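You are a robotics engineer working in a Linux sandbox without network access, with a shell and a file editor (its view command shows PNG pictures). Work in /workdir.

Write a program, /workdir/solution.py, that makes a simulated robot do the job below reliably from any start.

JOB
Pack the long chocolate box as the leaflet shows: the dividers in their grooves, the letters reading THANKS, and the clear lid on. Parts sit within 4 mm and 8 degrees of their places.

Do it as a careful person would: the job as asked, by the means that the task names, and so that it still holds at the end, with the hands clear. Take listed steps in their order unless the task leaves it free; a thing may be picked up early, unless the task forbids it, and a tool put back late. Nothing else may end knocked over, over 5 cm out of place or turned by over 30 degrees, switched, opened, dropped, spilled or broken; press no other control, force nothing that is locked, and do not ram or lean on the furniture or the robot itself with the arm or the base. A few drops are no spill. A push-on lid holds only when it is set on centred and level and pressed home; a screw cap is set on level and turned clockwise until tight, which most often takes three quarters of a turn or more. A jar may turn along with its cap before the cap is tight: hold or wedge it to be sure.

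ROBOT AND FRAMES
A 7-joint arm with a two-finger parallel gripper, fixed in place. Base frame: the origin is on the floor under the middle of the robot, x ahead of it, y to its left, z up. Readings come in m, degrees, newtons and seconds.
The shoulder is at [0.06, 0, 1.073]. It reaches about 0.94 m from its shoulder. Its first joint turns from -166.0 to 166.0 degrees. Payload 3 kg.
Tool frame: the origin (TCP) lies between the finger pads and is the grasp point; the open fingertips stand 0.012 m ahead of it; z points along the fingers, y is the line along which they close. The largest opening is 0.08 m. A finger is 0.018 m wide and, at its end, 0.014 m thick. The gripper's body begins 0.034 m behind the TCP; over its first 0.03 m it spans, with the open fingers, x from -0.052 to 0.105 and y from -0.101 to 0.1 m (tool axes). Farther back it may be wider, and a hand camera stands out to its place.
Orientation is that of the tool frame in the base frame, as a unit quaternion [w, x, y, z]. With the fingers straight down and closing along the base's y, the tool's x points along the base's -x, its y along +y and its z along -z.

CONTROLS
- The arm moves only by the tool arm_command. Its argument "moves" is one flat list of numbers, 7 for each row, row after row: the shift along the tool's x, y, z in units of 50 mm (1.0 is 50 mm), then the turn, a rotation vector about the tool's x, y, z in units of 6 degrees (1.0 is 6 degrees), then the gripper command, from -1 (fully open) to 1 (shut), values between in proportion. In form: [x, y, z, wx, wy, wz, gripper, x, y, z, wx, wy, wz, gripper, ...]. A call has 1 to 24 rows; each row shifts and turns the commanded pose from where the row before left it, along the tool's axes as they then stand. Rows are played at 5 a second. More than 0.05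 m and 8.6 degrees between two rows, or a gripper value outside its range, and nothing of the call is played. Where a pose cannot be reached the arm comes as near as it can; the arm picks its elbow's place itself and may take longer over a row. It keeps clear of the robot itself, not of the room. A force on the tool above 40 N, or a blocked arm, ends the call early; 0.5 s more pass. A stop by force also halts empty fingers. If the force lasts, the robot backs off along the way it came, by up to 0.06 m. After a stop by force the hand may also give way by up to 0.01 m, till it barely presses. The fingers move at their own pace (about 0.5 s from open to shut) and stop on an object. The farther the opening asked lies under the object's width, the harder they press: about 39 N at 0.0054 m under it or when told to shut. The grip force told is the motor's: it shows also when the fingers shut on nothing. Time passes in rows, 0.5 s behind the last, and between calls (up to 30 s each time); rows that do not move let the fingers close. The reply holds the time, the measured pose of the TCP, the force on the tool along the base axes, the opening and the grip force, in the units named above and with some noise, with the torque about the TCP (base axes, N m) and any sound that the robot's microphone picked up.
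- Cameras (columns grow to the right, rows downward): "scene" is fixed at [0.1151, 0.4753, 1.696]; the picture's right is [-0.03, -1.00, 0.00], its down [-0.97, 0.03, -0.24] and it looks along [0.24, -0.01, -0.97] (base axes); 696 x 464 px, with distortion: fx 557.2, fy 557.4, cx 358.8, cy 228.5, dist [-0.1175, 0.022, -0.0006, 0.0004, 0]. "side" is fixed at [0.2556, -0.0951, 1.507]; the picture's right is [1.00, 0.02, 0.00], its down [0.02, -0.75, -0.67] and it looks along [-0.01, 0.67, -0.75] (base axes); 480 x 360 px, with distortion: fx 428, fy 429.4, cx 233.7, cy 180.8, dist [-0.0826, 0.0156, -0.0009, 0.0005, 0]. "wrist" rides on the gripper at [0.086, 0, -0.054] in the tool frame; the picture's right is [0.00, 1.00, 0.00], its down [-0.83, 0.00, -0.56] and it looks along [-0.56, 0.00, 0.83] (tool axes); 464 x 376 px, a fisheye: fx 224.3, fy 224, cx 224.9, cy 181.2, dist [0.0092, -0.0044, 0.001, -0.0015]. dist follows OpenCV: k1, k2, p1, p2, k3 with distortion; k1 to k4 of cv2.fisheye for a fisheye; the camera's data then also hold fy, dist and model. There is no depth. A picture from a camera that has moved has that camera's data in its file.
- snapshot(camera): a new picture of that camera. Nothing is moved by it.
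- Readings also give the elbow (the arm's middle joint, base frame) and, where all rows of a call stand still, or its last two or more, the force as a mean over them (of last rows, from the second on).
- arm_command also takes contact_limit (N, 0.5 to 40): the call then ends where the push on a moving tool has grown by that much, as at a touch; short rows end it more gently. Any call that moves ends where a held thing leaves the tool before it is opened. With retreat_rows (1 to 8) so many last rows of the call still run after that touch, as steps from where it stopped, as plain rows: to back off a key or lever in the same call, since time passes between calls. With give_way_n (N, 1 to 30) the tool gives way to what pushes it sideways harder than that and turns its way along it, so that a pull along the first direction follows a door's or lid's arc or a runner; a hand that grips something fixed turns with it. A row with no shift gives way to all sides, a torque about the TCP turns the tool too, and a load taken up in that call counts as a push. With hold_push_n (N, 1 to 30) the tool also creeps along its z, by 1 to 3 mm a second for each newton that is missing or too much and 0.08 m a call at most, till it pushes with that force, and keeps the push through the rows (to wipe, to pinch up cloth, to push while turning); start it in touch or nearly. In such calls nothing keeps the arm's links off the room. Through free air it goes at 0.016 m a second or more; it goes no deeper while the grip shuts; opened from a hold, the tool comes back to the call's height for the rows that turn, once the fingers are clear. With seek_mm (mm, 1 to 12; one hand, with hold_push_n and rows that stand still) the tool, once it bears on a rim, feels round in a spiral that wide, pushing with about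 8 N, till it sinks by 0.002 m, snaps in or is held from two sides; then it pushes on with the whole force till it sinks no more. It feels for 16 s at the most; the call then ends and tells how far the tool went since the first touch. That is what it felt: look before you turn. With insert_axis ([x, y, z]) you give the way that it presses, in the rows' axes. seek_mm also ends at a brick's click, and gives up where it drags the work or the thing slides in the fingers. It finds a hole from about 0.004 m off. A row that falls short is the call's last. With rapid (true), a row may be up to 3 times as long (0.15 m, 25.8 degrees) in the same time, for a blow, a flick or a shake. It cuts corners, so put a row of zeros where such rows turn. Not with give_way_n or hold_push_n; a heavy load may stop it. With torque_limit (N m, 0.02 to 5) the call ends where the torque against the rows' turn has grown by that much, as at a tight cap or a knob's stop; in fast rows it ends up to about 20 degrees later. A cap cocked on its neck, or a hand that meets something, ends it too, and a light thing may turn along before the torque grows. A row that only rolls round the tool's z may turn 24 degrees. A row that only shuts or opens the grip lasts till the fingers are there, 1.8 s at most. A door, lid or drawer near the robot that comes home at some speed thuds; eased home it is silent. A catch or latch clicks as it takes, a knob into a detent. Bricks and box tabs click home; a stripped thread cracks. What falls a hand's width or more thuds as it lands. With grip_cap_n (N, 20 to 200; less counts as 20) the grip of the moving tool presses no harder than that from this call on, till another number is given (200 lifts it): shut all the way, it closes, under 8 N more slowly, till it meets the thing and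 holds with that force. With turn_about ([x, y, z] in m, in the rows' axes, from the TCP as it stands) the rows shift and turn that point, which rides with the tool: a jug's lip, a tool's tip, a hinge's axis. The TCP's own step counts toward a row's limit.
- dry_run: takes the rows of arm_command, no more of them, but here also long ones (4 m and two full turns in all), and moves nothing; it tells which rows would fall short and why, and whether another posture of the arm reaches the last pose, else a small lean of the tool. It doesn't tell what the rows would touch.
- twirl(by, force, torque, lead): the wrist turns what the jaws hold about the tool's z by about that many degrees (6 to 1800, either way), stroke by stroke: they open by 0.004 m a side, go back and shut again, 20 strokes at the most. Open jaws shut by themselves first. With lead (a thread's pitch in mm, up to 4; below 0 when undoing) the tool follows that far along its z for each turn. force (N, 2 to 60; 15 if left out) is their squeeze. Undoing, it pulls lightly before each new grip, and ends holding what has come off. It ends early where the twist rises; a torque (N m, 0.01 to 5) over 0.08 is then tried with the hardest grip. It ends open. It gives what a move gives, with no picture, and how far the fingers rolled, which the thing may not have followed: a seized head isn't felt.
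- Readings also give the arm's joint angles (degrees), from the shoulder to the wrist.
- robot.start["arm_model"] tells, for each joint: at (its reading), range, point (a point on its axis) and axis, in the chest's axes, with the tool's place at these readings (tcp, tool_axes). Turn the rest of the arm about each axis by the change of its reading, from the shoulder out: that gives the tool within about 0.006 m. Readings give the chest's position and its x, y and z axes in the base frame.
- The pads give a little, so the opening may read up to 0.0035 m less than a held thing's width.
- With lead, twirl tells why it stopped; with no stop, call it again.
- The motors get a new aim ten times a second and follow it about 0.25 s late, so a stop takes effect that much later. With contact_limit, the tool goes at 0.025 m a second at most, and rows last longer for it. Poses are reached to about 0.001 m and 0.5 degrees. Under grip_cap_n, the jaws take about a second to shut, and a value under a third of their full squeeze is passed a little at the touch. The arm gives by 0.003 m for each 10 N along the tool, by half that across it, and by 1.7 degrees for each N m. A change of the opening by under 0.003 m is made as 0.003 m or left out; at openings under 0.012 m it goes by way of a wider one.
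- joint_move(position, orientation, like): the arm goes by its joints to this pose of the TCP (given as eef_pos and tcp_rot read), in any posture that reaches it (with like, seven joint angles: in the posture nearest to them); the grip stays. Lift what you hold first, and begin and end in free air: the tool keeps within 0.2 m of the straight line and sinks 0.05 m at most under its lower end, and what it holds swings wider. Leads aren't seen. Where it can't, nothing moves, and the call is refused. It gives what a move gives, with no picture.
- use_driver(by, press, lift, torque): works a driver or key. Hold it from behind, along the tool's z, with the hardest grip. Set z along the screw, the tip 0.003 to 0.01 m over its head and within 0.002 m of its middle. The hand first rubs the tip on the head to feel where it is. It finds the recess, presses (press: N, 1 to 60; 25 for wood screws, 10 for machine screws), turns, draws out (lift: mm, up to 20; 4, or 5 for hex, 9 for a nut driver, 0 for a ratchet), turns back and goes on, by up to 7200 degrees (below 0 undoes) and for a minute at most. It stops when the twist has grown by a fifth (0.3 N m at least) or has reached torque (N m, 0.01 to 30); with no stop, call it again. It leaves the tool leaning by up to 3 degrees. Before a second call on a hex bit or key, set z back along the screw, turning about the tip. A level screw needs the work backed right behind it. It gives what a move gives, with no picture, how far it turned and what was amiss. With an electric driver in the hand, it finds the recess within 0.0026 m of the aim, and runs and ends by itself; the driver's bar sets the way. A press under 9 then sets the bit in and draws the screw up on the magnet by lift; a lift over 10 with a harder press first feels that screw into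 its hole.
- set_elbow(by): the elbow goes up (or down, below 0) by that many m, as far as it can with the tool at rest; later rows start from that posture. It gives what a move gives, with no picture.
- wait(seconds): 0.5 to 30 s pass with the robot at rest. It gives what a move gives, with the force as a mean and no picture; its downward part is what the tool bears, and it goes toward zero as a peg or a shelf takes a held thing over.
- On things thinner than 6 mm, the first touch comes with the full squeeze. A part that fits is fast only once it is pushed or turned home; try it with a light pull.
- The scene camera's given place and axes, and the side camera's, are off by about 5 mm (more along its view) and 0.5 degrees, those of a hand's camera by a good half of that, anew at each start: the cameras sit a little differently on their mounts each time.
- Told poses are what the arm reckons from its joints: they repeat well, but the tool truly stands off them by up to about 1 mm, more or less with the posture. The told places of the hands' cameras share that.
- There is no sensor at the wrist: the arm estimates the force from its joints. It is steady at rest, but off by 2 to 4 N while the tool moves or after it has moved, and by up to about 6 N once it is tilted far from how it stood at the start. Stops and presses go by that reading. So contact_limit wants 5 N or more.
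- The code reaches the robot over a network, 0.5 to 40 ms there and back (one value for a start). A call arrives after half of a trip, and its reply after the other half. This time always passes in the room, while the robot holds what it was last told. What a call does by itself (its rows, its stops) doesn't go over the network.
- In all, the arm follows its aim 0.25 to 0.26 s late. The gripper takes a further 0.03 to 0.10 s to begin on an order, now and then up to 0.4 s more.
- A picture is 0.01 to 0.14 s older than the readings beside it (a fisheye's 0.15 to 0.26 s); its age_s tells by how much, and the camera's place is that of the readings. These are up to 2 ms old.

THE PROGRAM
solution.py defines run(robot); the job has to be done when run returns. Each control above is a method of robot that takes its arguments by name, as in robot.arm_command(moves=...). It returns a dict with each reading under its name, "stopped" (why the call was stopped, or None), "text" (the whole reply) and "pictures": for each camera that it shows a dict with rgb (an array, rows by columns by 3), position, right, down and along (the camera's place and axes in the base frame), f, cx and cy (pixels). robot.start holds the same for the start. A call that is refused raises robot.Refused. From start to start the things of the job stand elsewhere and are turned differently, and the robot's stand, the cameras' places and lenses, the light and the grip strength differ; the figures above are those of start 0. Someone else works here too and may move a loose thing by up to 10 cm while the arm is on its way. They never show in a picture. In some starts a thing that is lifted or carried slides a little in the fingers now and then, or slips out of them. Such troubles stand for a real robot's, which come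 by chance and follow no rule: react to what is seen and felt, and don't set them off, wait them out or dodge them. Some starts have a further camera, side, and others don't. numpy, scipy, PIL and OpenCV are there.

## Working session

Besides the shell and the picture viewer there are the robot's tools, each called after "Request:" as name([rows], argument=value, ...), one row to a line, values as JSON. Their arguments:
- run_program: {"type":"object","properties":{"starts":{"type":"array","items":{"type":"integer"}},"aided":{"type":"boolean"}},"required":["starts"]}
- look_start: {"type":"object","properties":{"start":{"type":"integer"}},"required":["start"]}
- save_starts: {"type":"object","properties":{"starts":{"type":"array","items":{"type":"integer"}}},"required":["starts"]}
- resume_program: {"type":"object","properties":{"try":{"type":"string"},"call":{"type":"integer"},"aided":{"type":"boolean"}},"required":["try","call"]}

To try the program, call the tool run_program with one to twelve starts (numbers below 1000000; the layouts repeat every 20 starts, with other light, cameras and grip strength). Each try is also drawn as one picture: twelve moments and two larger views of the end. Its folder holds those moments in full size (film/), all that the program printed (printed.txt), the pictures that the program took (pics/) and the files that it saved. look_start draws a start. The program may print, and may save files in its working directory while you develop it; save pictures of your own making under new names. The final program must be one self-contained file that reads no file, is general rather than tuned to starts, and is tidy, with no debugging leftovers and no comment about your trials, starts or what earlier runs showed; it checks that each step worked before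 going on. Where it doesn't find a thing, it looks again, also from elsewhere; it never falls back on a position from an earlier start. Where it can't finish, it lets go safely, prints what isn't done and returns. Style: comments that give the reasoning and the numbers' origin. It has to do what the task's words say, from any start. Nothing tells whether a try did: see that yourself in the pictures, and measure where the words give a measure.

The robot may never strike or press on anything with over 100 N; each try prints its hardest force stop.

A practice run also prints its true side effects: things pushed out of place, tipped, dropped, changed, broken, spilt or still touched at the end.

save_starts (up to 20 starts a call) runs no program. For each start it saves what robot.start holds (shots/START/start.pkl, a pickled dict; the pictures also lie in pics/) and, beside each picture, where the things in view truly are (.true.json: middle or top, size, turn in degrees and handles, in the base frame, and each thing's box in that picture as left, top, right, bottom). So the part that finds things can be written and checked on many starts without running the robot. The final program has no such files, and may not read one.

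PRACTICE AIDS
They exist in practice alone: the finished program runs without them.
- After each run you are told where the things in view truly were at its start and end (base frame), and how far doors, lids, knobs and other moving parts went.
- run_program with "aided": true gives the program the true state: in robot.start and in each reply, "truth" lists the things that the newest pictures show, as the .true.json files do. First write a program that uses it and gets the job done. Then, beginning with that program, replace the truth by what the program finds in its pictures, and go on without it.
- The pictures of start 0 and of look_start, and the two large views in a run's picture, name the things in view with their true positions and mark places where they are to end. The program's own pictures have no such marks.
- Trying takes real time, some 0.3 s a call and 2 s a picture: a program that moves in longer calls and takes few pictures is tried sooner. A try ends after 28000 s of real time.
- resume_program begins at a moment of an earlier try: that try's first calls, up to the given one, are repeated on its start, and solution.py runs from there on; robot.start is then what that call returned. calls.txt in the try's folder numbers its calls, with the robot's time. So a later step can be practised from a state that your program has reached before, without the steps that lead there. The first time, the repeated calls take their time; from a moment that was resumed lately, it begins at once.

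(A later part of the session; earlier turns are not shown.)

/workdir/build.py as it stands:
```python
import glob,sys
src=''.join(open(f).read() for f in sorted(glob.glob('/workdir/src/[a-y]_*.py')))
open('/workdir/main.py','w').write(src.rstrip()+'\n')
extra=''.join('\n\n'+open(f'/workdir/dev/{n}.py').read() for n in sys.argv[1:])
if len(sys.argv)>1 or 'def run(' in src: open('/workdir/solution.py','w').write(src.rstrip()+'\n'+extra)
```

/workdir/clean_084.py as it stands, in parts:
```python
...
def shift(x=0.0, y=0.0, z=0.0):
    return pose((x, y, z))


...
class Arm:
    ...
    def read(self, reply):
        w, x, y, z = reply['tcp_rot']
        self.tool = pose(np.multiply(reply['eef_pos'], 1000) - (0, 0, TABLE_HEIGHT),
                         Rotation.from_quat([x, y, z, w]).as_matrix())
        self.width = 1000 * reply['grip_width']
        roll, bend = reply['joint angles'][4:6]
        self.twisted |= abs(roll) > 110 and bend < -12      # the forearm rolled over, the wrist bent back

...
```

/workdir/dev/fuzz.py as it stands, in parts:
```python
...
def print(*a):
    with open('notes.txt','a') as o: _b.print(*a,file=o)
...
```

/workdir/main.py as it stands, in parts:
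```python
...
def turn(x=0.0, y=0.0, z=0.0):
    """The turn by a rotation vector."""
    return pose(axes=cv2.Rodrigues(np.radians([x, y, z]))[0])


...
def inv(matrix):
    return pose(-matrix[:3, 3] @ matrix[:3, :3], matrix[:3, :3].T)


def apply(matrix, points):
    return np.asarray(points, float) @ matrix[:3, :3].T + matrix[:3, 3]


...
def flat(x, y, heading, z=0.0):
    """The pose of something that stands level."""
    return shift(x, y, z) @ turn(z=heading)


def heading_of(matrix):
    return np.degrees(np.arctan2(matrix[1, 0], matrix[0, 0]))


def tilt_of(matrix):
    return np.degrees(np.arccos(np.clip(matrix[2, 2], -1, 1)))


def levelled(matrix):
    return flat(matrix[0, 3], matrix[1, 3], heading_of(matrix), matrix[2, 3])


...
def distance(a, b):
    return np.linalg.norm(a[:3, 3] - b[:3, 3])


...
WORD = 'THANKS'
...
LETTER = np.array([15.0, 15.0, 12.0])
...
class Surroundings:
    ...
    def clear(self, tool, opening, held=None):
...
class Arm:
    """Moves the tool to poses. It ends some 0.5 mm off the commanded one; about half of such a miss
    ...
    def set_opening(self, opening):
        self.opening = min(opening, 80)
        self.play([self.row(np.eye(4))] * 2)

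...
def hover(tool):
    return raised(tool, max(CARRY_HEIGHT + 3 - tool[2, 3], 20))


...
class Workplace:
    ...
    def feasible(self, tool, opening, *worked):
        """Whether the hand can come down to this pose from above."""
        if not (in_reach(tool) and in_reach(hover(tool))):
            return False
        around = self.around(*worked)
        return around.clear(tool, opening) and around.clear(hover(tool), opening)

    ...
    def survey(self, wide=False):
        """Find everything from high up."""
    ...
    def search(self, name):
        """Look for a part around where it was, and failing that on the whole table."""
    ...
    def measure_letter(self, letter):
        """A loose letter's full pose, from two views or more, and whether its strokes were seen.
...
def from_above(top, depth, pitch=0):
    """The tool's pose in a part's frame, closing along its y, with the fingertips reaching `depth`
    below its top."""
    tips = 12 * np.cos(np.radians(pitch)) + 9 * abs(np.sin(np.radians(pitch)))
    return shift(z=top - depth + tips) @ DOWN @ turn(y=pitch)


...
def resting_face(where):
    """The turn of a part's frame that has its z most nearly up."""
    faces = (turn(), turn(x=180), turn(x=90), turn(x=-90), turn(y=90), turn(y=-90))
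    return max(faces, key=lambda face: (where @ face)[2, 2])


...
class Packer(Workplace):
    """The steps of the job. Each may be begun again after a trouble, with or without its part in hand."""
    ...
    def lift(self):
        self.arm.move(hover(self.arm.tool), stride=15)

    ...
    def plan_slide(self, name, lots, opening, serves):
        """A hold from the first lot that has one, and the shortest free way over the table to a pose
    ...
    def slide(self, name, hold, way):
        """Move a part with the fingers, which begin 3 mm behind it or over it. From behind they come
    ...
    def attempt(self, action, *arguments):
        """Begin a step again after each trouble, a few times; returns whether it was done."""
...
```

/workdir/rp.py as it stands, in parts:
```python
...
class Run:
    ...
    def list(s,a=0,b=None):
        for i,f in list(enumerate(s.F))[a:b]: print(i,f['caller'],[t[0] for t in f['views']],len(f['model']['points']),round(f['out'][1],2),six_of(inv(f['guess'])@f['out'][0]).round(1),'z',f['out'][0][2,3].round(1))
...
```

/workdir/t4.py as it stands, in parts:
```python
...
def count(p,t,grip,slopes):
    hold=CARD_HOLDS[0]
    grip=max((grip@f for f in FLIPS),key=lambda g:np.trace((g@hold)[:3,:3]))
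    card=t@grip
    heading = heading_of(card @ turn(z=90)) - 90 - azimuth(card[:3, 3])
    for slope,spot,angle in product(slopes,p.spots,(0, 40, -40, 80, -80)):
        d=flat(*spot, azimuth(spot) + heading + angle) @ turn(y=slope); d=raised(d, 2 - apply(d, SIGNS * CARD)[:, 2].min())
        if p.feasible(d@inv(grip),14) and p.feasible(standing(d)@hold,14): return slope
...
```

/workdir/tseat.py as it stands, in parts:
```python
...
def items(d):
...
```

```bash
cd /workdir && cat > solution.py <<'E'
import numpy as np
from scipy.spatial.transform import Rotation as R
G=1-50/40
def row(x=0,y=0,z=0,w=(0,0,0)): return [float(v) for v in (x/50,y/50,z/50,*np.divide(w,6),G)]
def rot(r):
    w,x,y,z=r['tcp_rot']; return R.from_quat([x,y,z,w])
def lid(robot):
    for e in robot.snapshot(camera='wrist')['truth']:
        if 'lid' in e['name']: return np.array(e['centre']),e['yaw']
def run(robot):
    r=robot.start; p0=np.array(r['eef_pos']); A=rot(r); print(p0,A.as_matrix().round(2).tolist())
    l0,_=lid(robot); Y=A.apply([0,1,0]); Y*=np.sign(Y[1]); l=l0
    def go(d,n,**k): return robot.arm_command(moves=row(*A.inv().apply(d)/n)*n+row(),**k)
    for rep in range(5):
      for press in (1.2,2.5,4):
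        r=go(np.array([0,0,-6.]),11,contact_limit=9); s='S' if r['stopped'] else '-'; z=r['eef_pos'][2]; f0=r['force'][2]
        sg=1 if (l-l0)@Y<.03 else -1
        r=robot.arm_command(moves=row(*A.inv().apply([0,0,-press]))+row(*A.inv().apply(sg*Y*4))*12+row(),contact_limit=18)
        f=r['force']; z1=r['eef_pos'][2]; st=(r['stopped'] or '')[:60]
        r=go(np.array([0,0,12.]),1); n,yaw=lid(robot)
        print(press,s,z,f0,'| end',z1,f,'moved',round(sg*(n-l)@Y*1000),'of 48',yaw,st); l=n
        go((p0+(l-l0)*[1,1,0]-r['eef_pos'])*1000,5,contact_limit=9)
    go(np.array([0,0,15.]),1)
E
```

```text
(no output)
```

Request:
resume_program(try="090_start569", call=377, aided=true)

```text
start 569: the program ran to its end; ended at 580 s after 77 calls; force stops 2, the hardest at 40 N; side effects: none; picture: runs/091_start569/film.png
truly, at the start (base frame, m): long chocolate box middle [0.254, 0.562, 0.729], turned -51.0 degrees; card divider middle [0.021, 0.622, 0.743], turned -61.0 degrees; card divider middle [0.052, 0.639, 0.743], turned -61.0 degrees; card divider middle [0.084, 0.656, 0.743], turned -61.0 degrees; card divider middle [0.115, 0.674, 0.743], turned -61.0 degrees; card divider middle [0.147, 0.691, 0.743], turned -61.0 degrees; pink letter chocolate middle [0.631, 0.562, 0.732], turned 58.0 degrees; yellow letter chocolate middle [0.15, 0.459, 0.732], turned -134.0 degrees; green letter chocolate middle [0.484, 0.472, 0.74], turned 132.0 degrees; blue letter chocolate middle [0.277, 0.319, 0.732], turned 69.0 degrees; orange letter chocolate middle [0.231, 0.389, 0.732], turned 27.0 degrees; purple letter chocolate middle [0.441, 0.443, 0.74], turned 95.0 degrees; clear chocolate box lid middle [0.315, 0.629, 0.736], turned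 -40.0 degrees; divider rack middle [0.084, 0.656, 0.729], turned -61.0 degrees; chocolate leaflet middle [0.406, 0.767, 0.853], turned -49.0 degrees
truly, at the end (base frame, m): long chocolate box middle [0.257, 0.565, 0.729], turned -50.0 degrees; card divider middle [0.211, 0.619, 0.737], turned -140.0 degrees; card divider middle [0.234, 0.592, 0.737], turned -140.0 degrees; card divider middle [0.257, 0.565, 0.737], turned -140.0 degrees; card divider middle [0.28, 0.537, 0.737], turned -140.0 degrees; card divider middle [0.303, 0.51, 0.737], turned -140.0 degrees; pink letter chocolate middle [0.2, 0.633, 0.736], turned -50.0 degrees; yellow letter chocolate middle [0.224, 0.605, 0.736], turned -50.0 degrees; green letter chocolate middle [0.246, 0.577, 0.736], turned -50.0 degrees; blue letter chocolate middle [0.269, 0.551, 0.736], turned 130.0 degrees; orange letter chocolate middle [0.291, 0.524, 0.736], turned -50.0 degrees; purple letter chocolate middle [0.314, 0.497, 0.736], turned 129.0 degrees; clear chocolate box lid middle [0.287, 0.677, 0.736], turned -40.0 degrees; chocolate leaflet middle [0.406, 0.767, 0.853], turned -49.0 degrees; divider rack middle [0.084, 0.657, 0.729], turned -61.0 degrees; setting board middle [0.452, 0.378, 0.724], turned -52.0 degrees
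truly, parts that move: top small-parts cabinet drawer slides from 0 (shut) to 315 (open) mm: 0 at the start, 0 to 0 on the way, 0 at the end
[0.316  0.6306 0.7653] [[-0.65, -0.76, -0.0], [-0.76, 0.65, -0.0], [0.0, 0.0, -1.0]]
1.2 - 0.7644 7.4 | end 0.7644 [3.2, -3.5, 9.5] moved 41 of 48 -40.0 
2.5 S 0.7645 6.4 | end 0.7645 [-1.1, 1.6, 6.2] moved 42 of 48 -40.0 
4 - 0.7643 8.1 | end 0.7644 [3.5, -2.6, 16.4] moved 48 of 48 -40.0 
1.2 S 0.7646 1.7 | end 0.7644 [1.1, 0.2, 4.0] moved 20 of 48 -40.0 
2.5 S 0.7646 1.0 | end 0.7643 [2.7, -2.0, 7.2] moved 36 of 48 -40.0 
4 S 0.7644 1.7 | end 0.7643 [-1.0, 2.0, 7.1] moved 42 of 48 -40.0 
1.2 S 0.7645 2.9 | end 0.7646 [3.4, -1.2, 4.3] moved 16 of 48 -40.0 
2.5 - 0.7645 7.6 | end 0.7644 [1.9, -0.3, 1.4] moved 0 of 48 -40.0 stopped in row 4: the force on the tool passed its limit at 
4 - 0.7645 9.0 | end 0.7642 [-5.3, 2.1, 14.5] moved 46 of 48 -40.0 
1.2 S 0.7644 2.4 | end 0.7643 [2.7, -1.2, 4.7] moved 18 of 48 -40.0 
2.5 - 0.7643 7.9 | end 0.7644 [6.5, -1.9, 14.9] moved 46 of 48 -40.0 
4 S 0.7647 2.1 | end 0.7647 [-1.5, 1.3, 9.6] moved 45 of 48 -40.0 
1.2 - 0.7644 8.2 | end 0.7646 [2.5, -1.9, 11.3] moved 46 of 48 -40.0 
2.5 S 0.7646 2.8 | end 0.7645 [-1.6, 0.8, 7.6] moved 42 of 48 -40.0 
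4 S 0.7646 1.5 | end 0.7645 [3.7, -3.7, 10.8] moved 39 of 48 -40.0
```

```bash
cd /workdir && cp -r src src_v17 && f=$(grep -l "pressed by 1.2 mm" src/*.py) && python - "$f" <<'E'
import sys
f=sys.argv[1]; s=open(f).read()
a='''        5 mm nearer, since the arm gives. Its top is felt for, and pressed by 1.2 mm: some 4 to 10 N."""'''
b='''        5 mm nearer, since the arm gives. Its top is felt for, and pressed by 3.5 mm, which makes some
        10 N: under 6 N the fingertips slip over it."""'''
assert a in s; s=s.replace(a,b)
a="nearer = shift(z=(self.arm.tool - part @ hold)[2, 3] - 1.2)"; assert a in s
s=s.replace(a,a.replace('1.2','3.5')); open(f,'w').write(s)
E
python build.py && python lint.py; diff solution.py clean_084.py; grep -l "free_letter/slide" runs/*/trace.txt | tail; grep -c "free_lid/slide" runs/08[23]*/trace.txt | tr '\n' ' '; ls dev; cat dev/log.py | head -40
```

```text
2498 lines; long: [] trailing: []
unused run
[(2465, "print(f'Trouble: {trouble}.')"), (2495, 'def run(robot):'), (2497, 'print(f\'Not done: {", ".join(undone)}.\' if undone else \'The box is packed.\')')]
2010,2011c2010
<         5 mm nearer, since the arm gives. Its top is felt for, and pressed by 3.5 mm, which makes some
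<         10 N: under 6 N the fingertips slip over it."""
---
>         5 mm nearer, since the arm gives. Its top is felt for, and pressed by 1.2 mm: some 4 to 10 N."""
2018c2017
<             nearer = shift(z=(self.arm.tool - part @ hold)[2, 3] - 3.5)
---
>             nearer = shift(z=(self.arm.tool - part @ hold)[2, 3] - 1.2)
runs/067_start281/trace.txt
runs/068_start1/trace.txt
runs/068_start118/trace.txt
runs/068_start4/trace.txt
runs/070_start4/trace.txt
runs/083_start540/trace.txt:4 runs/083_start541/trace.txt:0 runs/083_start542/trace.txt:4 runs/083_start543/trace.txt:4 runs/083_start544/trace.txt:4 runs/083_start546/trace.txt:4 runs/083_start547/trace.txt:4 runs/083_start548/trace.txt:0 runs/083_start550/trace.txt:0 runs/083_start551/trace.txt:4 runs/083_start552/trace.txt:4 runs/083_start554/trace.txt:4 cramp.py
drops.py
dump.py
exp.py
exp1.py
fbox.py
fcar.py
flet.py
flid.py
fuzz.py
ins.py
jam.py
ldrop.py
lean.py
lidlog.py
log.py
lrec.py
pinch.py
posture.py
probe.py
reach.py
rec.py
res.py
slides.py
snap.py
stage.py
step.py
tip.py
twist.py
w0.py
w1.py
import pickle as _pk, traceback as _tb, copy as _cp
_LOG=[]; _N=[0]; _CALL=[0]
_look=Workplace.look
def _lk(self,*a,**k):
    v=_look(self,*a,**k); _N[0]+=1; v.number=_N[0]; v.opening=self.arm.width; v.gain=np.median(v.rgb[100:250,100:350].reshape(-1,3)/np.maximum(v.picture['rgb'][100:250,100:350].reshape(-1,3),1),0); return v
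Workplace.look=_lk
_mv=Arm.move
def _move(self,*g,**k):
    try: return _mv(self,*g,**k)
    finally:
        with open('trace.txt','a') as o: o.write(f"      miss {six_of(inv(g[-1])@self.tool).round(1)}\n")
Arm.move=_move
_fit=fit
def fit(model,views,guess,sigma,blocks=(),reach=8):
    vs=[(v.number,v.opening,v.mount.copy(),v.gain) for v in views]
    r=_fit(model,views,guess,sigma,blocks,reach)
    _LOG.append(dict(model=dict(model.__dict__,blocks=[(b.frame,b.half) for b in model.blocks]),views=vs,guess=guess,sigma=sigma,blocks=[(b.frame,b.half) for b in blocks],reach=reach,out=r,caller='/'.join(f.name for f in _tb.extract_stack()[-4:-1])))
    return r
_STATE=[]
_att=Packer.attempt
def attempt(self,action,*a):
    _STATE.append(dict(call=_CALL[0],what=(action.__name__,*a),parts=dict(self.parts),grooves=set(self.grooves),cells=set(self.cells),slots=set(self.slots),mount=self.mount,tool=self.arm.tool,bare=self.table and self.table.bare,centre=self.centre))
    return _att(self,action,*a)
Packer.attempt=attempt
_run=run
class _R:
    def __init__(s,r): s._r=r; s.start=r.start; s.Refused=r.Refused
    def __getattr__(s,n):
        def f(**k):
            r=getattr(s._r,n)(**k); _CALL[0]+=1
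            with open('trace.txt','a') as o:
                o.write(f"{_CALL[0]} pic{_N[0]+(n=='snapshot')} {n} {'/'.join(f.name for f in _tb.extract_stack()[7:-1] if f.name not in ('attempt','_move','play','_lk','look','<genexpr>'))} rows={len(k.get('moves',[]))//7} t={r.get('time_s')} p={r.get('eef_pos')} f={r.get('force')} w={r.get('grip_width')} J5={[round(q) for q in r.get('joint angles') or [0]]} {r.get('stopped') or ''} {r['text'][:200] if r.get('would fall short') else ''} {r.get('sound') or r.get('sounds') or ''}\n")
            return r
        return f
def run(robot):
    np.set_printoptions(suppress=True,linewidth=200)
    open('trace.txt','w').close()
    try: _run(_R(robot))
    finally: _pk.dump(_LOG,open('fits.pkl','wb')); _pk.dump(_STATE,open('state.pkl','wb'))
```

```bash
cd /workdir && cat > dev/ldrag.py <<'E'
def run(robot):
    p=Packer(robot); p.attempt(p.survey)
    for k,letter in enumerate(WORD):
        try:
            p.survey(); where,_=p.measure_letter(letter)
            level,top=levelled(where@resting_face(where)),np.abs(where[2,:3])@LETTER
            if where[2,3]>16: print(letter,'on board'); continue
            on_top=[turn(z=spin)@from_above(top,-3,(0,-10,20)[k%3]) for spin in range(0,360,15)]
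            p.parts[letter]=p.exact[letter]=level
            hold,way=p.plan_slide(letter,[on_top],4,lambda at:distance(at,level)>30)
            p.arm.set_opening(4); p.go([hover(level@hold)]); p.slide(letter,hold,way)
            now,_=p.measure_letter(letter)
            print(letter,'planned',round(distance(way[-1],level)),'miss',round(distance(way[-1],now),1),'tilt',round(tilt_of(where)),round(tilt_of(now)))
        except Trouble as t: print(letter,'trouble',t); p.lift()
E
python build.py ldrag
```

```text
(no output)
```

Request:
resume_program(try="084_start556", call=0)

```text
refused: call: 1 to 380 in that try
```

```bash
cd /workdir && sed -i "s/^    p=Packer(robot); p.attempt/    robot.start=dict(robot.start,pictures=robot.snapshot(camera='scene')['pictures'])\n    p=Packer(robot); p.attempt/" dev/ldrag.py && python build.py ldrag
```

```text
(no output)
```

Request:
resume_program(try="084_start556", call=1)

```text
start 556: the program crashed; ended at 127 s after 108 calls; force stops 2, the hardest at 63 N; side effects: ch a is still touched; picture: runs/092_start556/film.png
truly, at the start (base frame, m): long chocolate box middle [0.401, -0.257, 0.729], turned -136.0 degrees; card divider middle [0.458, 0.023, 0.743], turned -144.0 degrees; card divider middle [0.479, -0.006, 0.743], turned -144.0 degrees; card divider middle [0.5, -0.035, 0.743], turned -144.0 degrees; card divider middle [0.521, -0.064, 0.743], turned -144.0 degrees; card divider middle [0.542, -0.094, 0.743], turned -144.0 degrees; pink letter chocolate middle [0.176, -0.271, 0.732], turned -7.0 degrees; yellow letter chocolate middle [0.321, -0.239, 0.732], turned -98.0 degrees; green letter chocolate middle [0.226, -0.228, 0.732], turned -35.0 degrees; blue letter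 chocolate middle [0.347, -0.518, 0.732], turned 13.0 degrees; orange letter chocolate middle [0.403, -0.352, 0.732], turned 140.0 degrees; purple letter chocolate middle [0.334, -0.125, 0.732], turned -16.0 degrees; clear chocolate box lid middle [0.505, -0.334, 0.736], turned -134.0 degrees; sealed wafer carton middle [0.059, -0.719, 0.791], turned -150.0 degrees; setting board middle [0.262, -0.396, 0.724], turned -135.0 degrees
truly, at the end (base frame, m): long chocolate box middle [0.401, -0.257, 0.729], turned -136.0 degrees; card divider middle [0.458, 0.023, 0.743], turned -144.0 degrees; card divider middle [0.479, -0.006, 0.743], turned -144.0 degrees; card divider middle [0.5, -0.035, 0.743], turned -144.0 degrees; card divider middle [0.521, -0.064, 0.743], turned -144.0 degrees; card divider middle [0.542, -0.094, 0.743], turned -144.0 degrees; pink letter chocolate middle [0.143, -0.297, 0.732], turned -7.0 degrees; yellow letter chocolate middle [0.295, -0.206, 0.732], turned -98.0 degrees; green letter chocolate middle [0.225, -0.228, 0.732], turned -35.0 degrees; blue letter chocolate middle [0.347, -0.518, 0.732], turned 13.0 degrees; orange letter chocolate middle [0.403, -0.352, 0.732], turned 140.0 degrees; purple letter chocolate middle [0.334, -0.125, 0.732], turned -16.0 degrees; clear chocolate box lid middle [0.505, -0.334, 0.736], turned -134.0 degrees; setting board middle [0.262, -0.396, 0.724], turned -135.0 degrees; divider rack middle [0.5, -0.035, 0.729], turned -144.0 degrees; chocolate leaflet middle [0.593, -0.471, 0.853], turned -135.0 degrees
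T planned 42 miss 1.4 tilt 0 0
H planned 42 miss 4.5 tilt 0 0
A trouble the arm stopped: stopped in row 2: the force on the tool passed its limit at 63 N (the readings are from after the stop); the commanded pose is now the measured one
Traceback (most recent call last):
  File "solution.py", line 2511, in run
    p.arm.set_opening(4); p.go([hover(level@hold)]); p.slide(letter,hold,way)
                                                     ~~~~~~~^^^^^^^^^^^^^^^^^
  File "solution.py", line 2020, in slide
    self.arm.move(*(at @ nearer @ hold for at in (part, *way)), way[-1] @ hold, stride=4, touch=2 * TOUCH)
    ~~~~~~~~~~~~~^^^^^^^^^^^^^^^^^^^^^^^^^^^^^^^^^^^^^^^^^^^^^^^^^^^^^^^^^^^^^^^^^^^^^^^^^^^^^^^^^^^^^^^^^
  File "solution.py", line 1231, in move
    raise Trouble(f'the arm stopped: {stopped}' if stopped else 'the arm fell short')
<run_path>.Trouble: the arm stopped: stopped in row 2: the force on the tool passed its limit at 63 N (the readings are from after the stop); the commanded pose is now the measured one

During handling of the above exception, another exception occurred:

Traceback (most recent call last):
  File "solution.py", line 2514, in run
    except Trouble as t: print(letter,'trouble',t); p.lift()
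                                                    ~~~~~~^^
  File "solution.py", line 1845, in lift
    self.arm.move(hover(self.arm.tool), stride=15)
    ~~~~~~~~~~~~~^^^^^^^^^^^^^^^^^^^^^^^^^^^^^^^^^
  File "solution.py", line 1231, in move
    raise Trouble(f'the arm stopped: {stopped}' if stopped else 'the arm fell short')
<run_path>.Trouble: the arm stopped: stopped in row 1: the force on the tool passed its limit at 56 N (the readings are from after the stop); the commanded pose is now the measured one
```

```bash
cd /workdir && tail -7 runs/092_start556/calls.txt; cat > solution.py <<'E'
import numpy as np
from scipy.spatial.transform import Rotation as R
G=1-4/40
def row(x=0,y=0,z=0,w=(0,0,0)): return [float(v) for v in (x/50,y/50,z/50,*np.divide(w,6),G)]
def rot(r):
    w,x,y,z=r['tcp_rot']; return R.from_quat([x,y,z,w])
def show(tag,r): print(tag,r['time_s'],r['eef_pos'],r['force'],r['moment'],r['grip_width'],r['gripper_force'],(r['stopped'] or '')[:90])
def run(robot):
    r=robot.start; show('start',r); print(r['joint angles'],rot(r).as_matrix().round(2).tolist())
    show('wait',robot.wait(seconds=1)); robot.snapshot(camera='wrist'); robot.snapshot(camera='scene')
E
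```

```text
103 117.2 s dry_run
104 120.9 s arm_command
105 122.0 s arm_command
106 123.7 s arm_command
107 125.8 s arm_command
108 126.7 s arm_command
109 127.3 s arm_command
```

View /workdir/runs/092_start556/film.png

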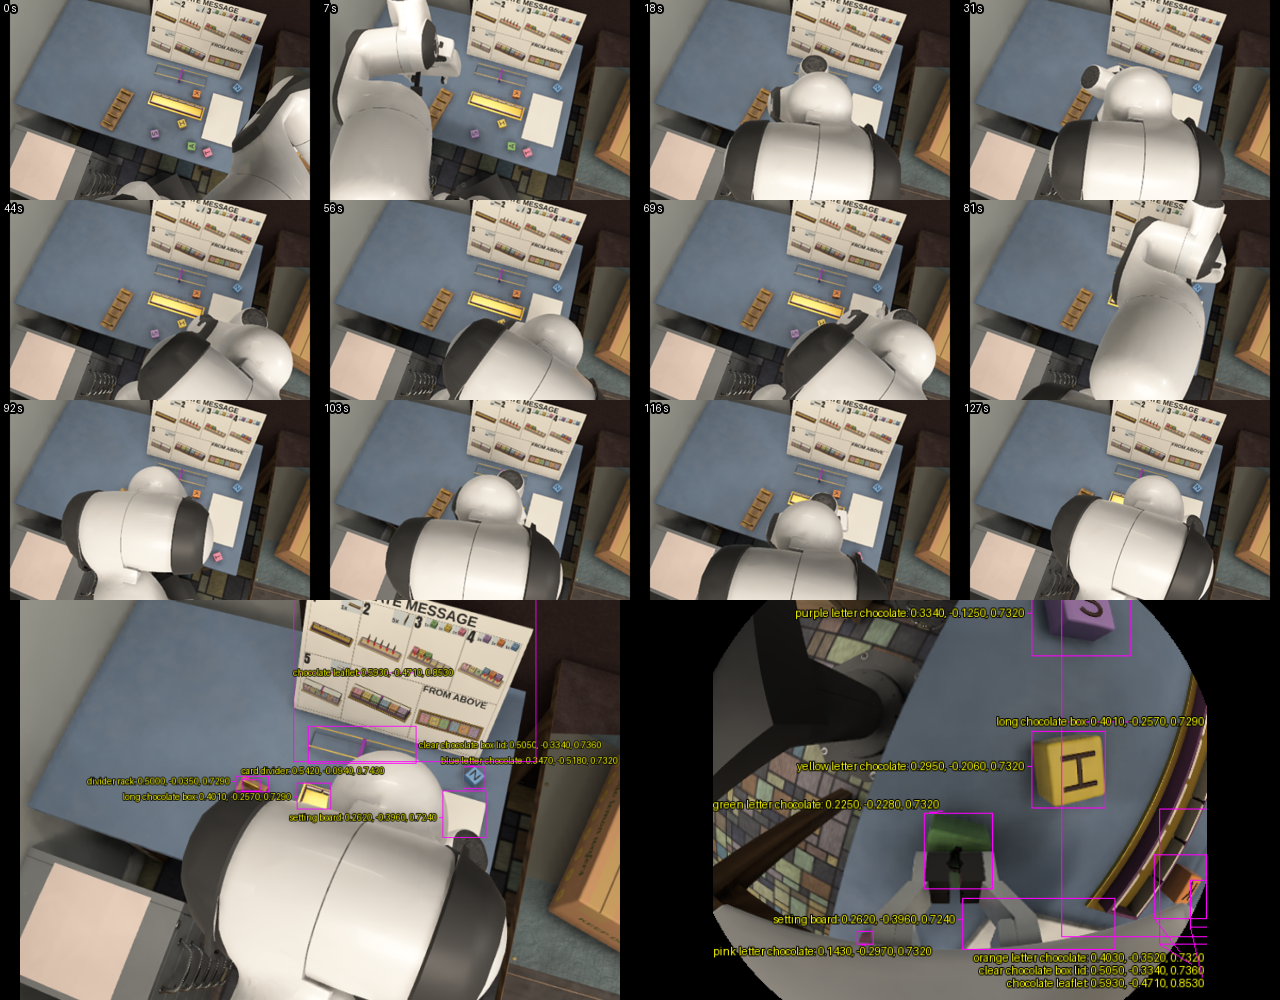

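```bash
cd /workdir && python - <<'E'
s=open('solution.py').read()
s=s[:s.index('def run')]+'''def run(robot):
    r=robot.start; show('start',r); A=rot(r); print(r['joint angles'])
    show('wait',robot.wait(seconds=1))
    for i in range(6):
        r=robot.arm_command(moves=row(*A.inv().apply([0,0,-.7]))+row(),contact_limit=18); show('step',r)
        if r['stopped']: break
    for i in range(3): show('up',robot.arm_command(moves=row(*A.inv().apply([0,0,5]))+row()))
'''
open('solution.py','w').write(s)
E
```

```text
(no output)
```

Request:
resume_program(try="092_start556", call=107)

```text
start 556: the program ran to its end; ended at 131 s after 5 calls; force stops 2, the hardest at 42 N; side effects: none; picture: runs/093_start556/film.png
truly, at the start (base frame, m): long chocolate box middle [0.401, -0.257, 0.729], turned -136.0 degrees; card divider middle [0.458, 0.023, 0.743], turned -144.0 degrees; card divider middle [0.479, -0.006, 0.743], turned -144.0 degrees; card divider middle [0.5, -0.035, 0.743], turned -144.0 degrees; card divider middle [0.521, -0.064, 0.743], turned -144.0 degrees; card divider middle [0.542, -0.094, 0.743], turned -144.0 degrees; pink letter chocolate middle [0.176, -0.271, 0.732], turned -7.0 degrees; yellow letter chocolate middle [0.321, -0.239, 0.732], turned -98.0 degrees; green letter chocolate middle [0.226, -0.228, 0.732], turned -35.0 degrees; blue letter chocolate middle [0.347, -0.518, 0.732], turned 13.0 degrees; orange letter chocolate middle [0.403, -0.352, 0.732], turned 140.0 degrees; purple letter chocolate middle [0.334, -0.125, 0.732], turned -16.0 degrees; clear chocolate box lid middle [0.505, -0.334, 0.736], turned -134.0 degrees; sealed wafer carton middle [0.059, -0.719, 0.791], turned -150.0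 degrees; setting board middle [0.262, -0.396, 0.724], turned -135.0 degrees
truly, at the end (base frame, m): long chocolate box middle [0.401, -0.257, 0.729], turned -136.0 degrees; card divider middle [0.458, 0.023, 0.743], turned -144.0 degrees; card divider middle [0.479, -0.006, 0.743], turned -144.0 degrees; card divider middle [0.5, -0.035, 0.743], turned -144.0 degrees; card divider middle [0.521, -0.064, 0.743], turned -144.0 degrees; card divider middle [0.542, -0.094, 0.743], turned -144.0 degrees; pink letter chocolate middle [0.143, -0.297, 0.732], turned -7.0 degrees; yellow letter chocolate middle [0.295, -0.206, 0.732], turned -98.0 degrees; green letter chocolate middle [0.225, -0.228, 0.732], turned -35.0 degrees; blue letter chocolate middle [0.347, -0.518, 0.732], turned 13.0 degrees; orange letter chocolate middle [0.403, -0.352, 0.732], turned 140.0 degrees; purple letter chocolate middle [0.334, -0.125, 0.732], turned -16.0 degrees; clear chocolate box lid middle [0.505, -0.334, 0.736], turned -134.0 degrees; setting board middle [0.262, -0.396, 0.724], turned -135.0 degrees; divider rack middle [0.5, -0.035, 0.729], turned -144.0 degrees; chocolate leaflet middle [0.593, -0.471, 0.853], turned -135.0 degrees
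start 125.8 [0.2257, -0.2276, 0.7596] [1.6, 0.9, -0.3] [-0.21, 0.21, 0.09] 0.0043 0.0 stopped in row 8: the force on the tool changed by as much as was asked; the commanded pos
[-26.7, 15.5, -24.4, 161.0, 58.2, 28.1, 2.1]
wait 127.8 [0.2257, -0.2276, 0.7595] [-0.1, 3.2, 0.2] [-0.38, 0.04, 0.0] 0.0043 0.1 the force on the tool passed its limit at 42 N (the readings are from after the stop); the
step 128.5 [0.2256, -0.2276, 0.7605] [1.1, 2.3, -0.3] [-0.3, 0.11, 0.07] 0.0043 0.0 stopped in row 1: the force on the tool passed its limit at 40 N (the readings are from af
up 129.4 [0.2255, -0.2273, 0.7643] [-0.1, 2.7, -1.2] [-0.27, 0.03, -0.01] 0.0043 0.1 
up 130.3 [0.2256, -0.2276, 0.7695] [1.6, 1.9, -1.2] [-0.23, 0.13, 0.09] 0.0043 0.0 
up 131.2 [0.2256, -0.2275, 0.774] [1.4, 1.7, -0.5] [-0.17, 0.04, 0.06] 0.0043 0.1
```

```bash
cd /workdir && cat > dev/ldrag.py <<'E'
import re
PRESS=1.2; STOPS=[]
_play=Arm.play
def play(self,rows,**k):
    s=_play(self,rows,**k); m=re.search(r'limit at (\d+) N',s or '')
    if m: STOPS.append(int(m.group(1)))
    return s
Arm.play=play
def run(robot):
    global PRESS
    robot.start=dict(robot.start,pictures=robot.snapshot(camera='scene')['pictures'])
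    p=Packer(robot); p.attempt(p.survey); out={}
    for letter in 'HSAN':
        ends=None; n=0
        for pitch,PRESS in product((0,-10,10,-17,20,30),(1.2,3.5)):
            STOPS.clear(); res='?'
            try:
                where,_=p.measure_letter(letter)
                level,top=levelled(where@resting_face(where)),np.abs(where[2,:3])@LETTER
                on_top=[turn(z=spin)@from_above(top,-3,pitch) for spin in range(0,360,15)]
                p.parts[letter]=p.exact[letter]=level
                if ends is None:
                    ends=[p.plan_slide(letter,[on_top],4,lambda at:distance(at,level)>20)[1][-1],level]
                goal=max(ends,key=lambda e:distance(e,level)); goal=flat(*goal[:2,3],heading_of(level),level[2,3])
                hold=next((h for h in on_top if p.feasible(level@h,4,letter) and p.feasible(goal@h,4,letter)),None)
                if hold is not None:
                    p.arm.set_opening(4); p.go([hover(level@hold)]); p.slide(letter,hold,[goal])
                    now,_=p.measure_letter(letter); res=f'{distance(goal,now):.0f}/{distance(goal,level):.0f}'+('T' if tilt_of(now)>20 else '')
            except Trouble as t:
                res='x'
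                for _ in range(4):
                    with suppress(Trouble): p.lift(); break
            out.setdefault((pitch,PRESS),[]).append(res+(str(STOPS) if STOPS else ''))
            if max(STOPS,default=0)>80: break
        if max(STOPS,default=0)>80: break
    for k,v in out.items(): print(k,*v)
E
python build.py ldrag && sed -i 's/\[2, 3\] - 3.5)/[2, 3] - PRESS)/' solution.py && grep -c "PRESS)" solution.py
```

```text
2
```

Request:
resume_program(try="084_start556", call=1)

```text
start 556: the program ran to its end; ended at 1014 s after 961 calls; force stops 11, the hardest at 49 N; side effects: none; picture: runs/094_start556/film.png
truly, at the start (base frame, m): long chocolate box middle [0.401, -0.257, 0.729], turned -136.0 degrees; card divider middle [0.458, 0.023, 0.743], turned -144.0 degrees; card divider middle [0.479, -0.006, 0.743], turned -144.0 degrees; card divider middle [0.5, -0.035, 0.743], turned -144.0 degrees; card divider middle [0.521, -0.064, 0.743], turned -144.0 degrees; card divider middle [0.542, -0.094, 0.743], turned -144.0 degrees; pink letter chocolate middle [0.176, -0.271, 0.732], turned -7.0 degrees; yellow letter chocolate middle [0.321, -0.239, 0.732], turned -98.0 degrees; green letter chocolate middle [0.226, -0.228, 0.732], turned -35.0 degrees; blue letter chocolate middle [0.347, -0.518, 0.732], turned 13.0 degrees; orange letter chocolate middle [0.403, -0.352, 0.732], turned 140.0 degrees; purple letter chocolate middle [0.334, -0.125, 0.732], turned -16.0 degrees; clear chocolate box lid middle [0.505, -0.334, 0.736], turned -134.0 degrees; sealed wafer carton middle [0.059, -0.719, 0.791], turned -150.0 degrees; setting board middle [0.262, -0.396, 0.724], turned -135.0 degrees
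truly, at the end (base frame, m): long chocolate box middle [0.401, -0.257, 0.729], turned -136.0 degrees; card divider middle [0.458, 0.023, 0.743], turned -144.0 degrees; card divider middle [0.479, -0.006, 0.743], turned -144.0 degrees; card divider middle [0.5, -0.035, 0.743], turned -144.0 degrees; card divider middle [0.521, -0.064, 0.743], turned -144.0 degrees; card divider middle [0.542, -0.094, 0.743], turned -144.0 degrees; pink letter chocolate middle [0.132, -0.302, 0.732], turned -2.0 degrees; yellow letter chocolate middle [0.292, -0.233, 0.732], turned -98.0 degrees; green letter chocolate middle [0.231, -0.259, 0.732], turned -36.0 degrees; blue letter chocolate middle [0.348, -0.518, 0.732], turned 15.0 degrees; orange letter chocolate middle [0.403, -0.352, 0.732], turned 140.0 degrees; purple letter chocolate middle [0.327, -0.152, 0.732], turned -17.0 degrees; clear chocolate box lid middle [0.505, -0.334, 0.736], turned -134.0 degrees; setting board middle [0.261, -0.395, 0.724], turned -135.0 degrees; chocolate leaflet middle [0.593, -0.471, 0.853], turned -135.0 degrees; sealed wafer carton middle [0.059, -0.719, 0.791], turned -150.0 degrees
(0, 1.2) 2/30 3/30 1/31 5/30
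(0, 3.5) 2/30 x[41] 27/31 2/28
(-10, 1.2) x[49] 4/27 5/27 2/29
(-10, 3.5) 27/29 1/27 1/26 4/29
(10, 1.2) 3/28 2/30 7/30 1/29
(10, 3.5) x[40] x[45] x[40] 2/30
(-17, 1.2) 1/28 5/29 1/23 3/29
(-17, 3.5) x[40] x[40] 2/30 2/28
(20, 1.2) 1/30 x[40] 2/29 1/28
(20, 3.5) x[40] 27/29 0/29 3/30
(30, 1.2) 1/29 x[48] 0/31 2/28
(30, 3.5) 0/29 x[40] 32/31 4/32
```

```bash
cd /workdir && cat > solution.py <<'E'
import numpy as np,re
from itertools import product
from scipy.spatial.transform import Rotation as R
G=1-50/40
def row(x=0,y=0,z=0,w=(0,0,0)): return [float(v) for v in (x/50,y/50,z/50,*np.divide(w,6),G)]
def rot(r):
    w,x,y,z=r['tcp_rot']; return R.from_quat([x,y,z,w])
def lid(robot):
    for e in robot.snapshot(camera='wrist')['truth']:
        if 'lid' in e['name']: return np.array(e['centre']),e['yaw']
def F(r,t):
    m=re.search(r'limit at (\d+) N',r['stopped'] or ''); return f'[{t}{m.group(1)}]' if m else ''
def run(robot):
    r=robot.start; p0=np.array(r['eef_pos']); p0[2]=.7675; A=rot(r)
    l0,_=lid(robot); Y=A.apply([0,1,0]); Y*=np.sign(Y[1]); X=A.apply([1,0,0]); l=l0; out={}; rng=np.random.default_rng(0)
    def go(d,n,**k): return robot.arm_command(moves=row(*A.inv().apply(d)/n)*n+row(),**k)
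    V=list(product((1.2,2.5,3.5),(0,4)))
    for rep in range(16):
      for i in rng.permutation(6):
        press,off=V[i]
        go((p0+(l-l0)*[1,1,0]+X*off/1000-r['eef_pos'])*1000,5,contact_limit=9)
        r=go(np.array([0,0,-6.]),11,contact_limit=9); s=F(r,'f')
        sg=1 if (l-l0)@Y<.03 else -1
        r=robot.arm_command(moves=row(*A.inv().apply([0,0,-press+(0 if r['stopped'] else 1.5)]))+row(*A.inv().apply(sg*Y*4))*12+row(),contact_limit=18)
        s+=F(r,'d') or ('c' if r['stopped'] else '')
        for _ in range(3):
            r=go(np.array([0,0,12.]),2); s+=F(r,'u')
            if not r['stopped']: break
        n,yaw=lid(robot)
        out.setdefault(V[i],[]).append(f'{sg*(n-l)@Y*1000:.0f}'+s); l=n
    for k in V: print(k,*out[k])
E
```

```text
(no output)
```

Request:
resume_program(try="090_start569", call=377, aided=true)

```text
start 569: the program ran to its end; ended at 1320 s after 485 calls; force stops 7, the hardest at 40 N; side effects: none; picture: runs/095_start569/film.png
truly, at the start (base frame, m): long chocolate box middle [0.254, 0.562, 0.729], turned -51.0 degrees; card divider middle [0.021, 0.622, 0.743], turned -61.0 degrees; card divider middle [0.052, 0.639, 0.743], turned -61.0 degrees; card divider middle [0.084, 0.656, 0.743], turned -61.0 degrees; card divider middle [0.115, 0.674, 0.743], turned -61.0 degrees; card divider middle [0.147, 0.691, 0.743], turned -61.0 degrees; pink letter chocolate middle [0.631, 0.562, 0.732], turned 58.0 degrees; yellow letter chocolate middle [0.15, 0.459, 0.732], turned -134.0 degrees; green letter chocolate middle [0.484, 0.472, 0.74], turned 132.0 degrees; blue letter chocolate middle [0.277, 0.319, 0.732], turned 69.0 degrees; orange letter chocolate middle [0.231, 0.389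, 0.732], turned 27.0 degrees; purple letter chocolate middle [0.441, 0.443, 0.74], turned 95.0 degrees; clear chocolate box lid middle [0.315, 0.629, 0.736], turned -40.0 degrees; divider rack middle [0.084, 0.656, 0.729], turned -61.0 degrees; chocolate leaflet middle [0.406, 0.767, 0.853], turned -49.0 degrees
truly, at the end (base frame, m): long chocolate box middle [0.257, 0.565, 0.729], turned -50.0 degrees; card divider middle [0.211, 0.619, 0.737], turned -140.0 degrees; card divider middle [0.234, 0.592, 0.737], turned -140.0 degrees; card divider middle [0.257, 0.565, 0.737], turned -140.0 degrees; card divider middle [0.28, 0.537, 0.737], turned -140.0 degrees; card divider middle [0.303, 0.51, 0.737], turned -140.0 degrees; pink letter chocolate middle [0.2, 0.633, 0.736], turned -50.0 degrees; yellow letter chocolate middle [0.224, 0.605, 0.736], turned -50.0 degrees; green letter chocolate middle [0.246, 0.577, 0.736], turned -50.0 degrees; blue letter chocolate middle [0.269, 0.551, 0.736], turned 130.0 degrees; orange letter chocolate middle [0.291, 0.524, 0.736], turned -50.0 degrees; purple letter chocolate middle [0.314, 0.497, 0.736], turned 129.0 degrees; clear chocolate box lid middle [0.373, 0.705, 0.736], turned -43.0 degrees; chocolate leaflet middle [0.446, 0.804, 0.853], turned -43.0 degrees; divider rack middle [0.084, 0.657, 0.729], turned -61.0 degrees; setting board middle [0.452, 0.378, 0.724], turned -52.0 degrees
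(1.2, 0) 38[u40] 37 1[d40] 24 26 18 29 29 30 31 30 36 33 16 25 30
(1.2, 4) 35 32 35 38 21 19 23 31 33 31 28 35 30 31 32 33
(2.5, 0) 36 1[d40] 34 31[u40] 29c 35 24 39 29 30 38 38 38 38 38 35
(2.5, 4) 38 33 40 29 36 38 38 31 38 38 39 37 33 40 38 41
(3.5, 0) 40 -0[d40] 38 38 38 40 40 42 26 26c 38 43 40 43 23c 38
(3.5, 4) 41[u40] 36 38 36 36 33 39 30 39 40 37[u40] 38 39 38 43 44
```

```bash
cd /workdir && f=$(grep -l "pressed by 3.5 mm" src/*.py) && python - "$f" <<'E'
import sys
f=sys.argv[1]; s=open(f).read()
def rep(a,b):
    global s
    assert s.count(a)==1,a; s=s.replace(a,b)
rep('''        5 mm nearer, since the arm gives. Its top is felt for, and pressed by 3.5 mm, which makes some
        10 N: under 6 N the fingertips slip over it."""''','''        5 mm nearer, since the arm gives. Its top is felt for, and pressed by `press` mm, at 2 to 3 N each."""''')
rep("def slide(self, name, hold, way):","def slide(self, name, hold, way, press):")
rep("[2, 3] - 3.5)","[2, 3] - press)")
rep("self.slide('lid', hold, way)","self.slide('lid', hold, way, press=3)       # under 6 N the fingertips slip over it")
rep("self.slide(letter, hold, way)","self.slide(letter, hold, way, press=1.2)")
open(f,'w').write(s)
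E
python build.py && python lint.py; diff clean_084.py solution.py; grep -n "\.slide(" solution.py
```

```text
2497 lines; long: [] trailing: []
unused run
[(2464, "print(f'Trouble: {trouble}.')"), (2494, 'def run(robot):'), (2496, 'print(f\'Not done: {", ".join(undone)}.\' if undone else \'The box is packed.\')')]
2008c2008
<     def slide(self, name, hold, way):
---
>     def slide(self, name, hold, way, press):
2010c2010
<         5 mm nearer, since the arm gives. Its top is felt for, and pressed by 1.2 mm: some 4 to 10 N."""
---
>         5 mm nearer, since the arm gives. Its top is felt for, and pressed by `press` mm, at 2 to 3 N each."""
2017c2017
<             nearer = shift(z=(self.arm.tool - part @ hold)[2, 3] - 1.2)
---
>             nearer = shift(z=(self.arm.tool - part @ hold)[2, 3] - press)
2032c2032
<         self.slide('lid', hold, way)
---
>         self.slide('lid', hold, way, press=3)       # under 6 N the fingertips slip over it
2056c2056
<                 self.slide(letter, hold, way)
---
>                 self.slide(letter, hold, way, press=1.2)
2032:        self.slide('lid', hold, way, press=3)       # under 6 N the fingertips slip over it
2056:                self.slide(letter, hold, way, press=1.2)
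```

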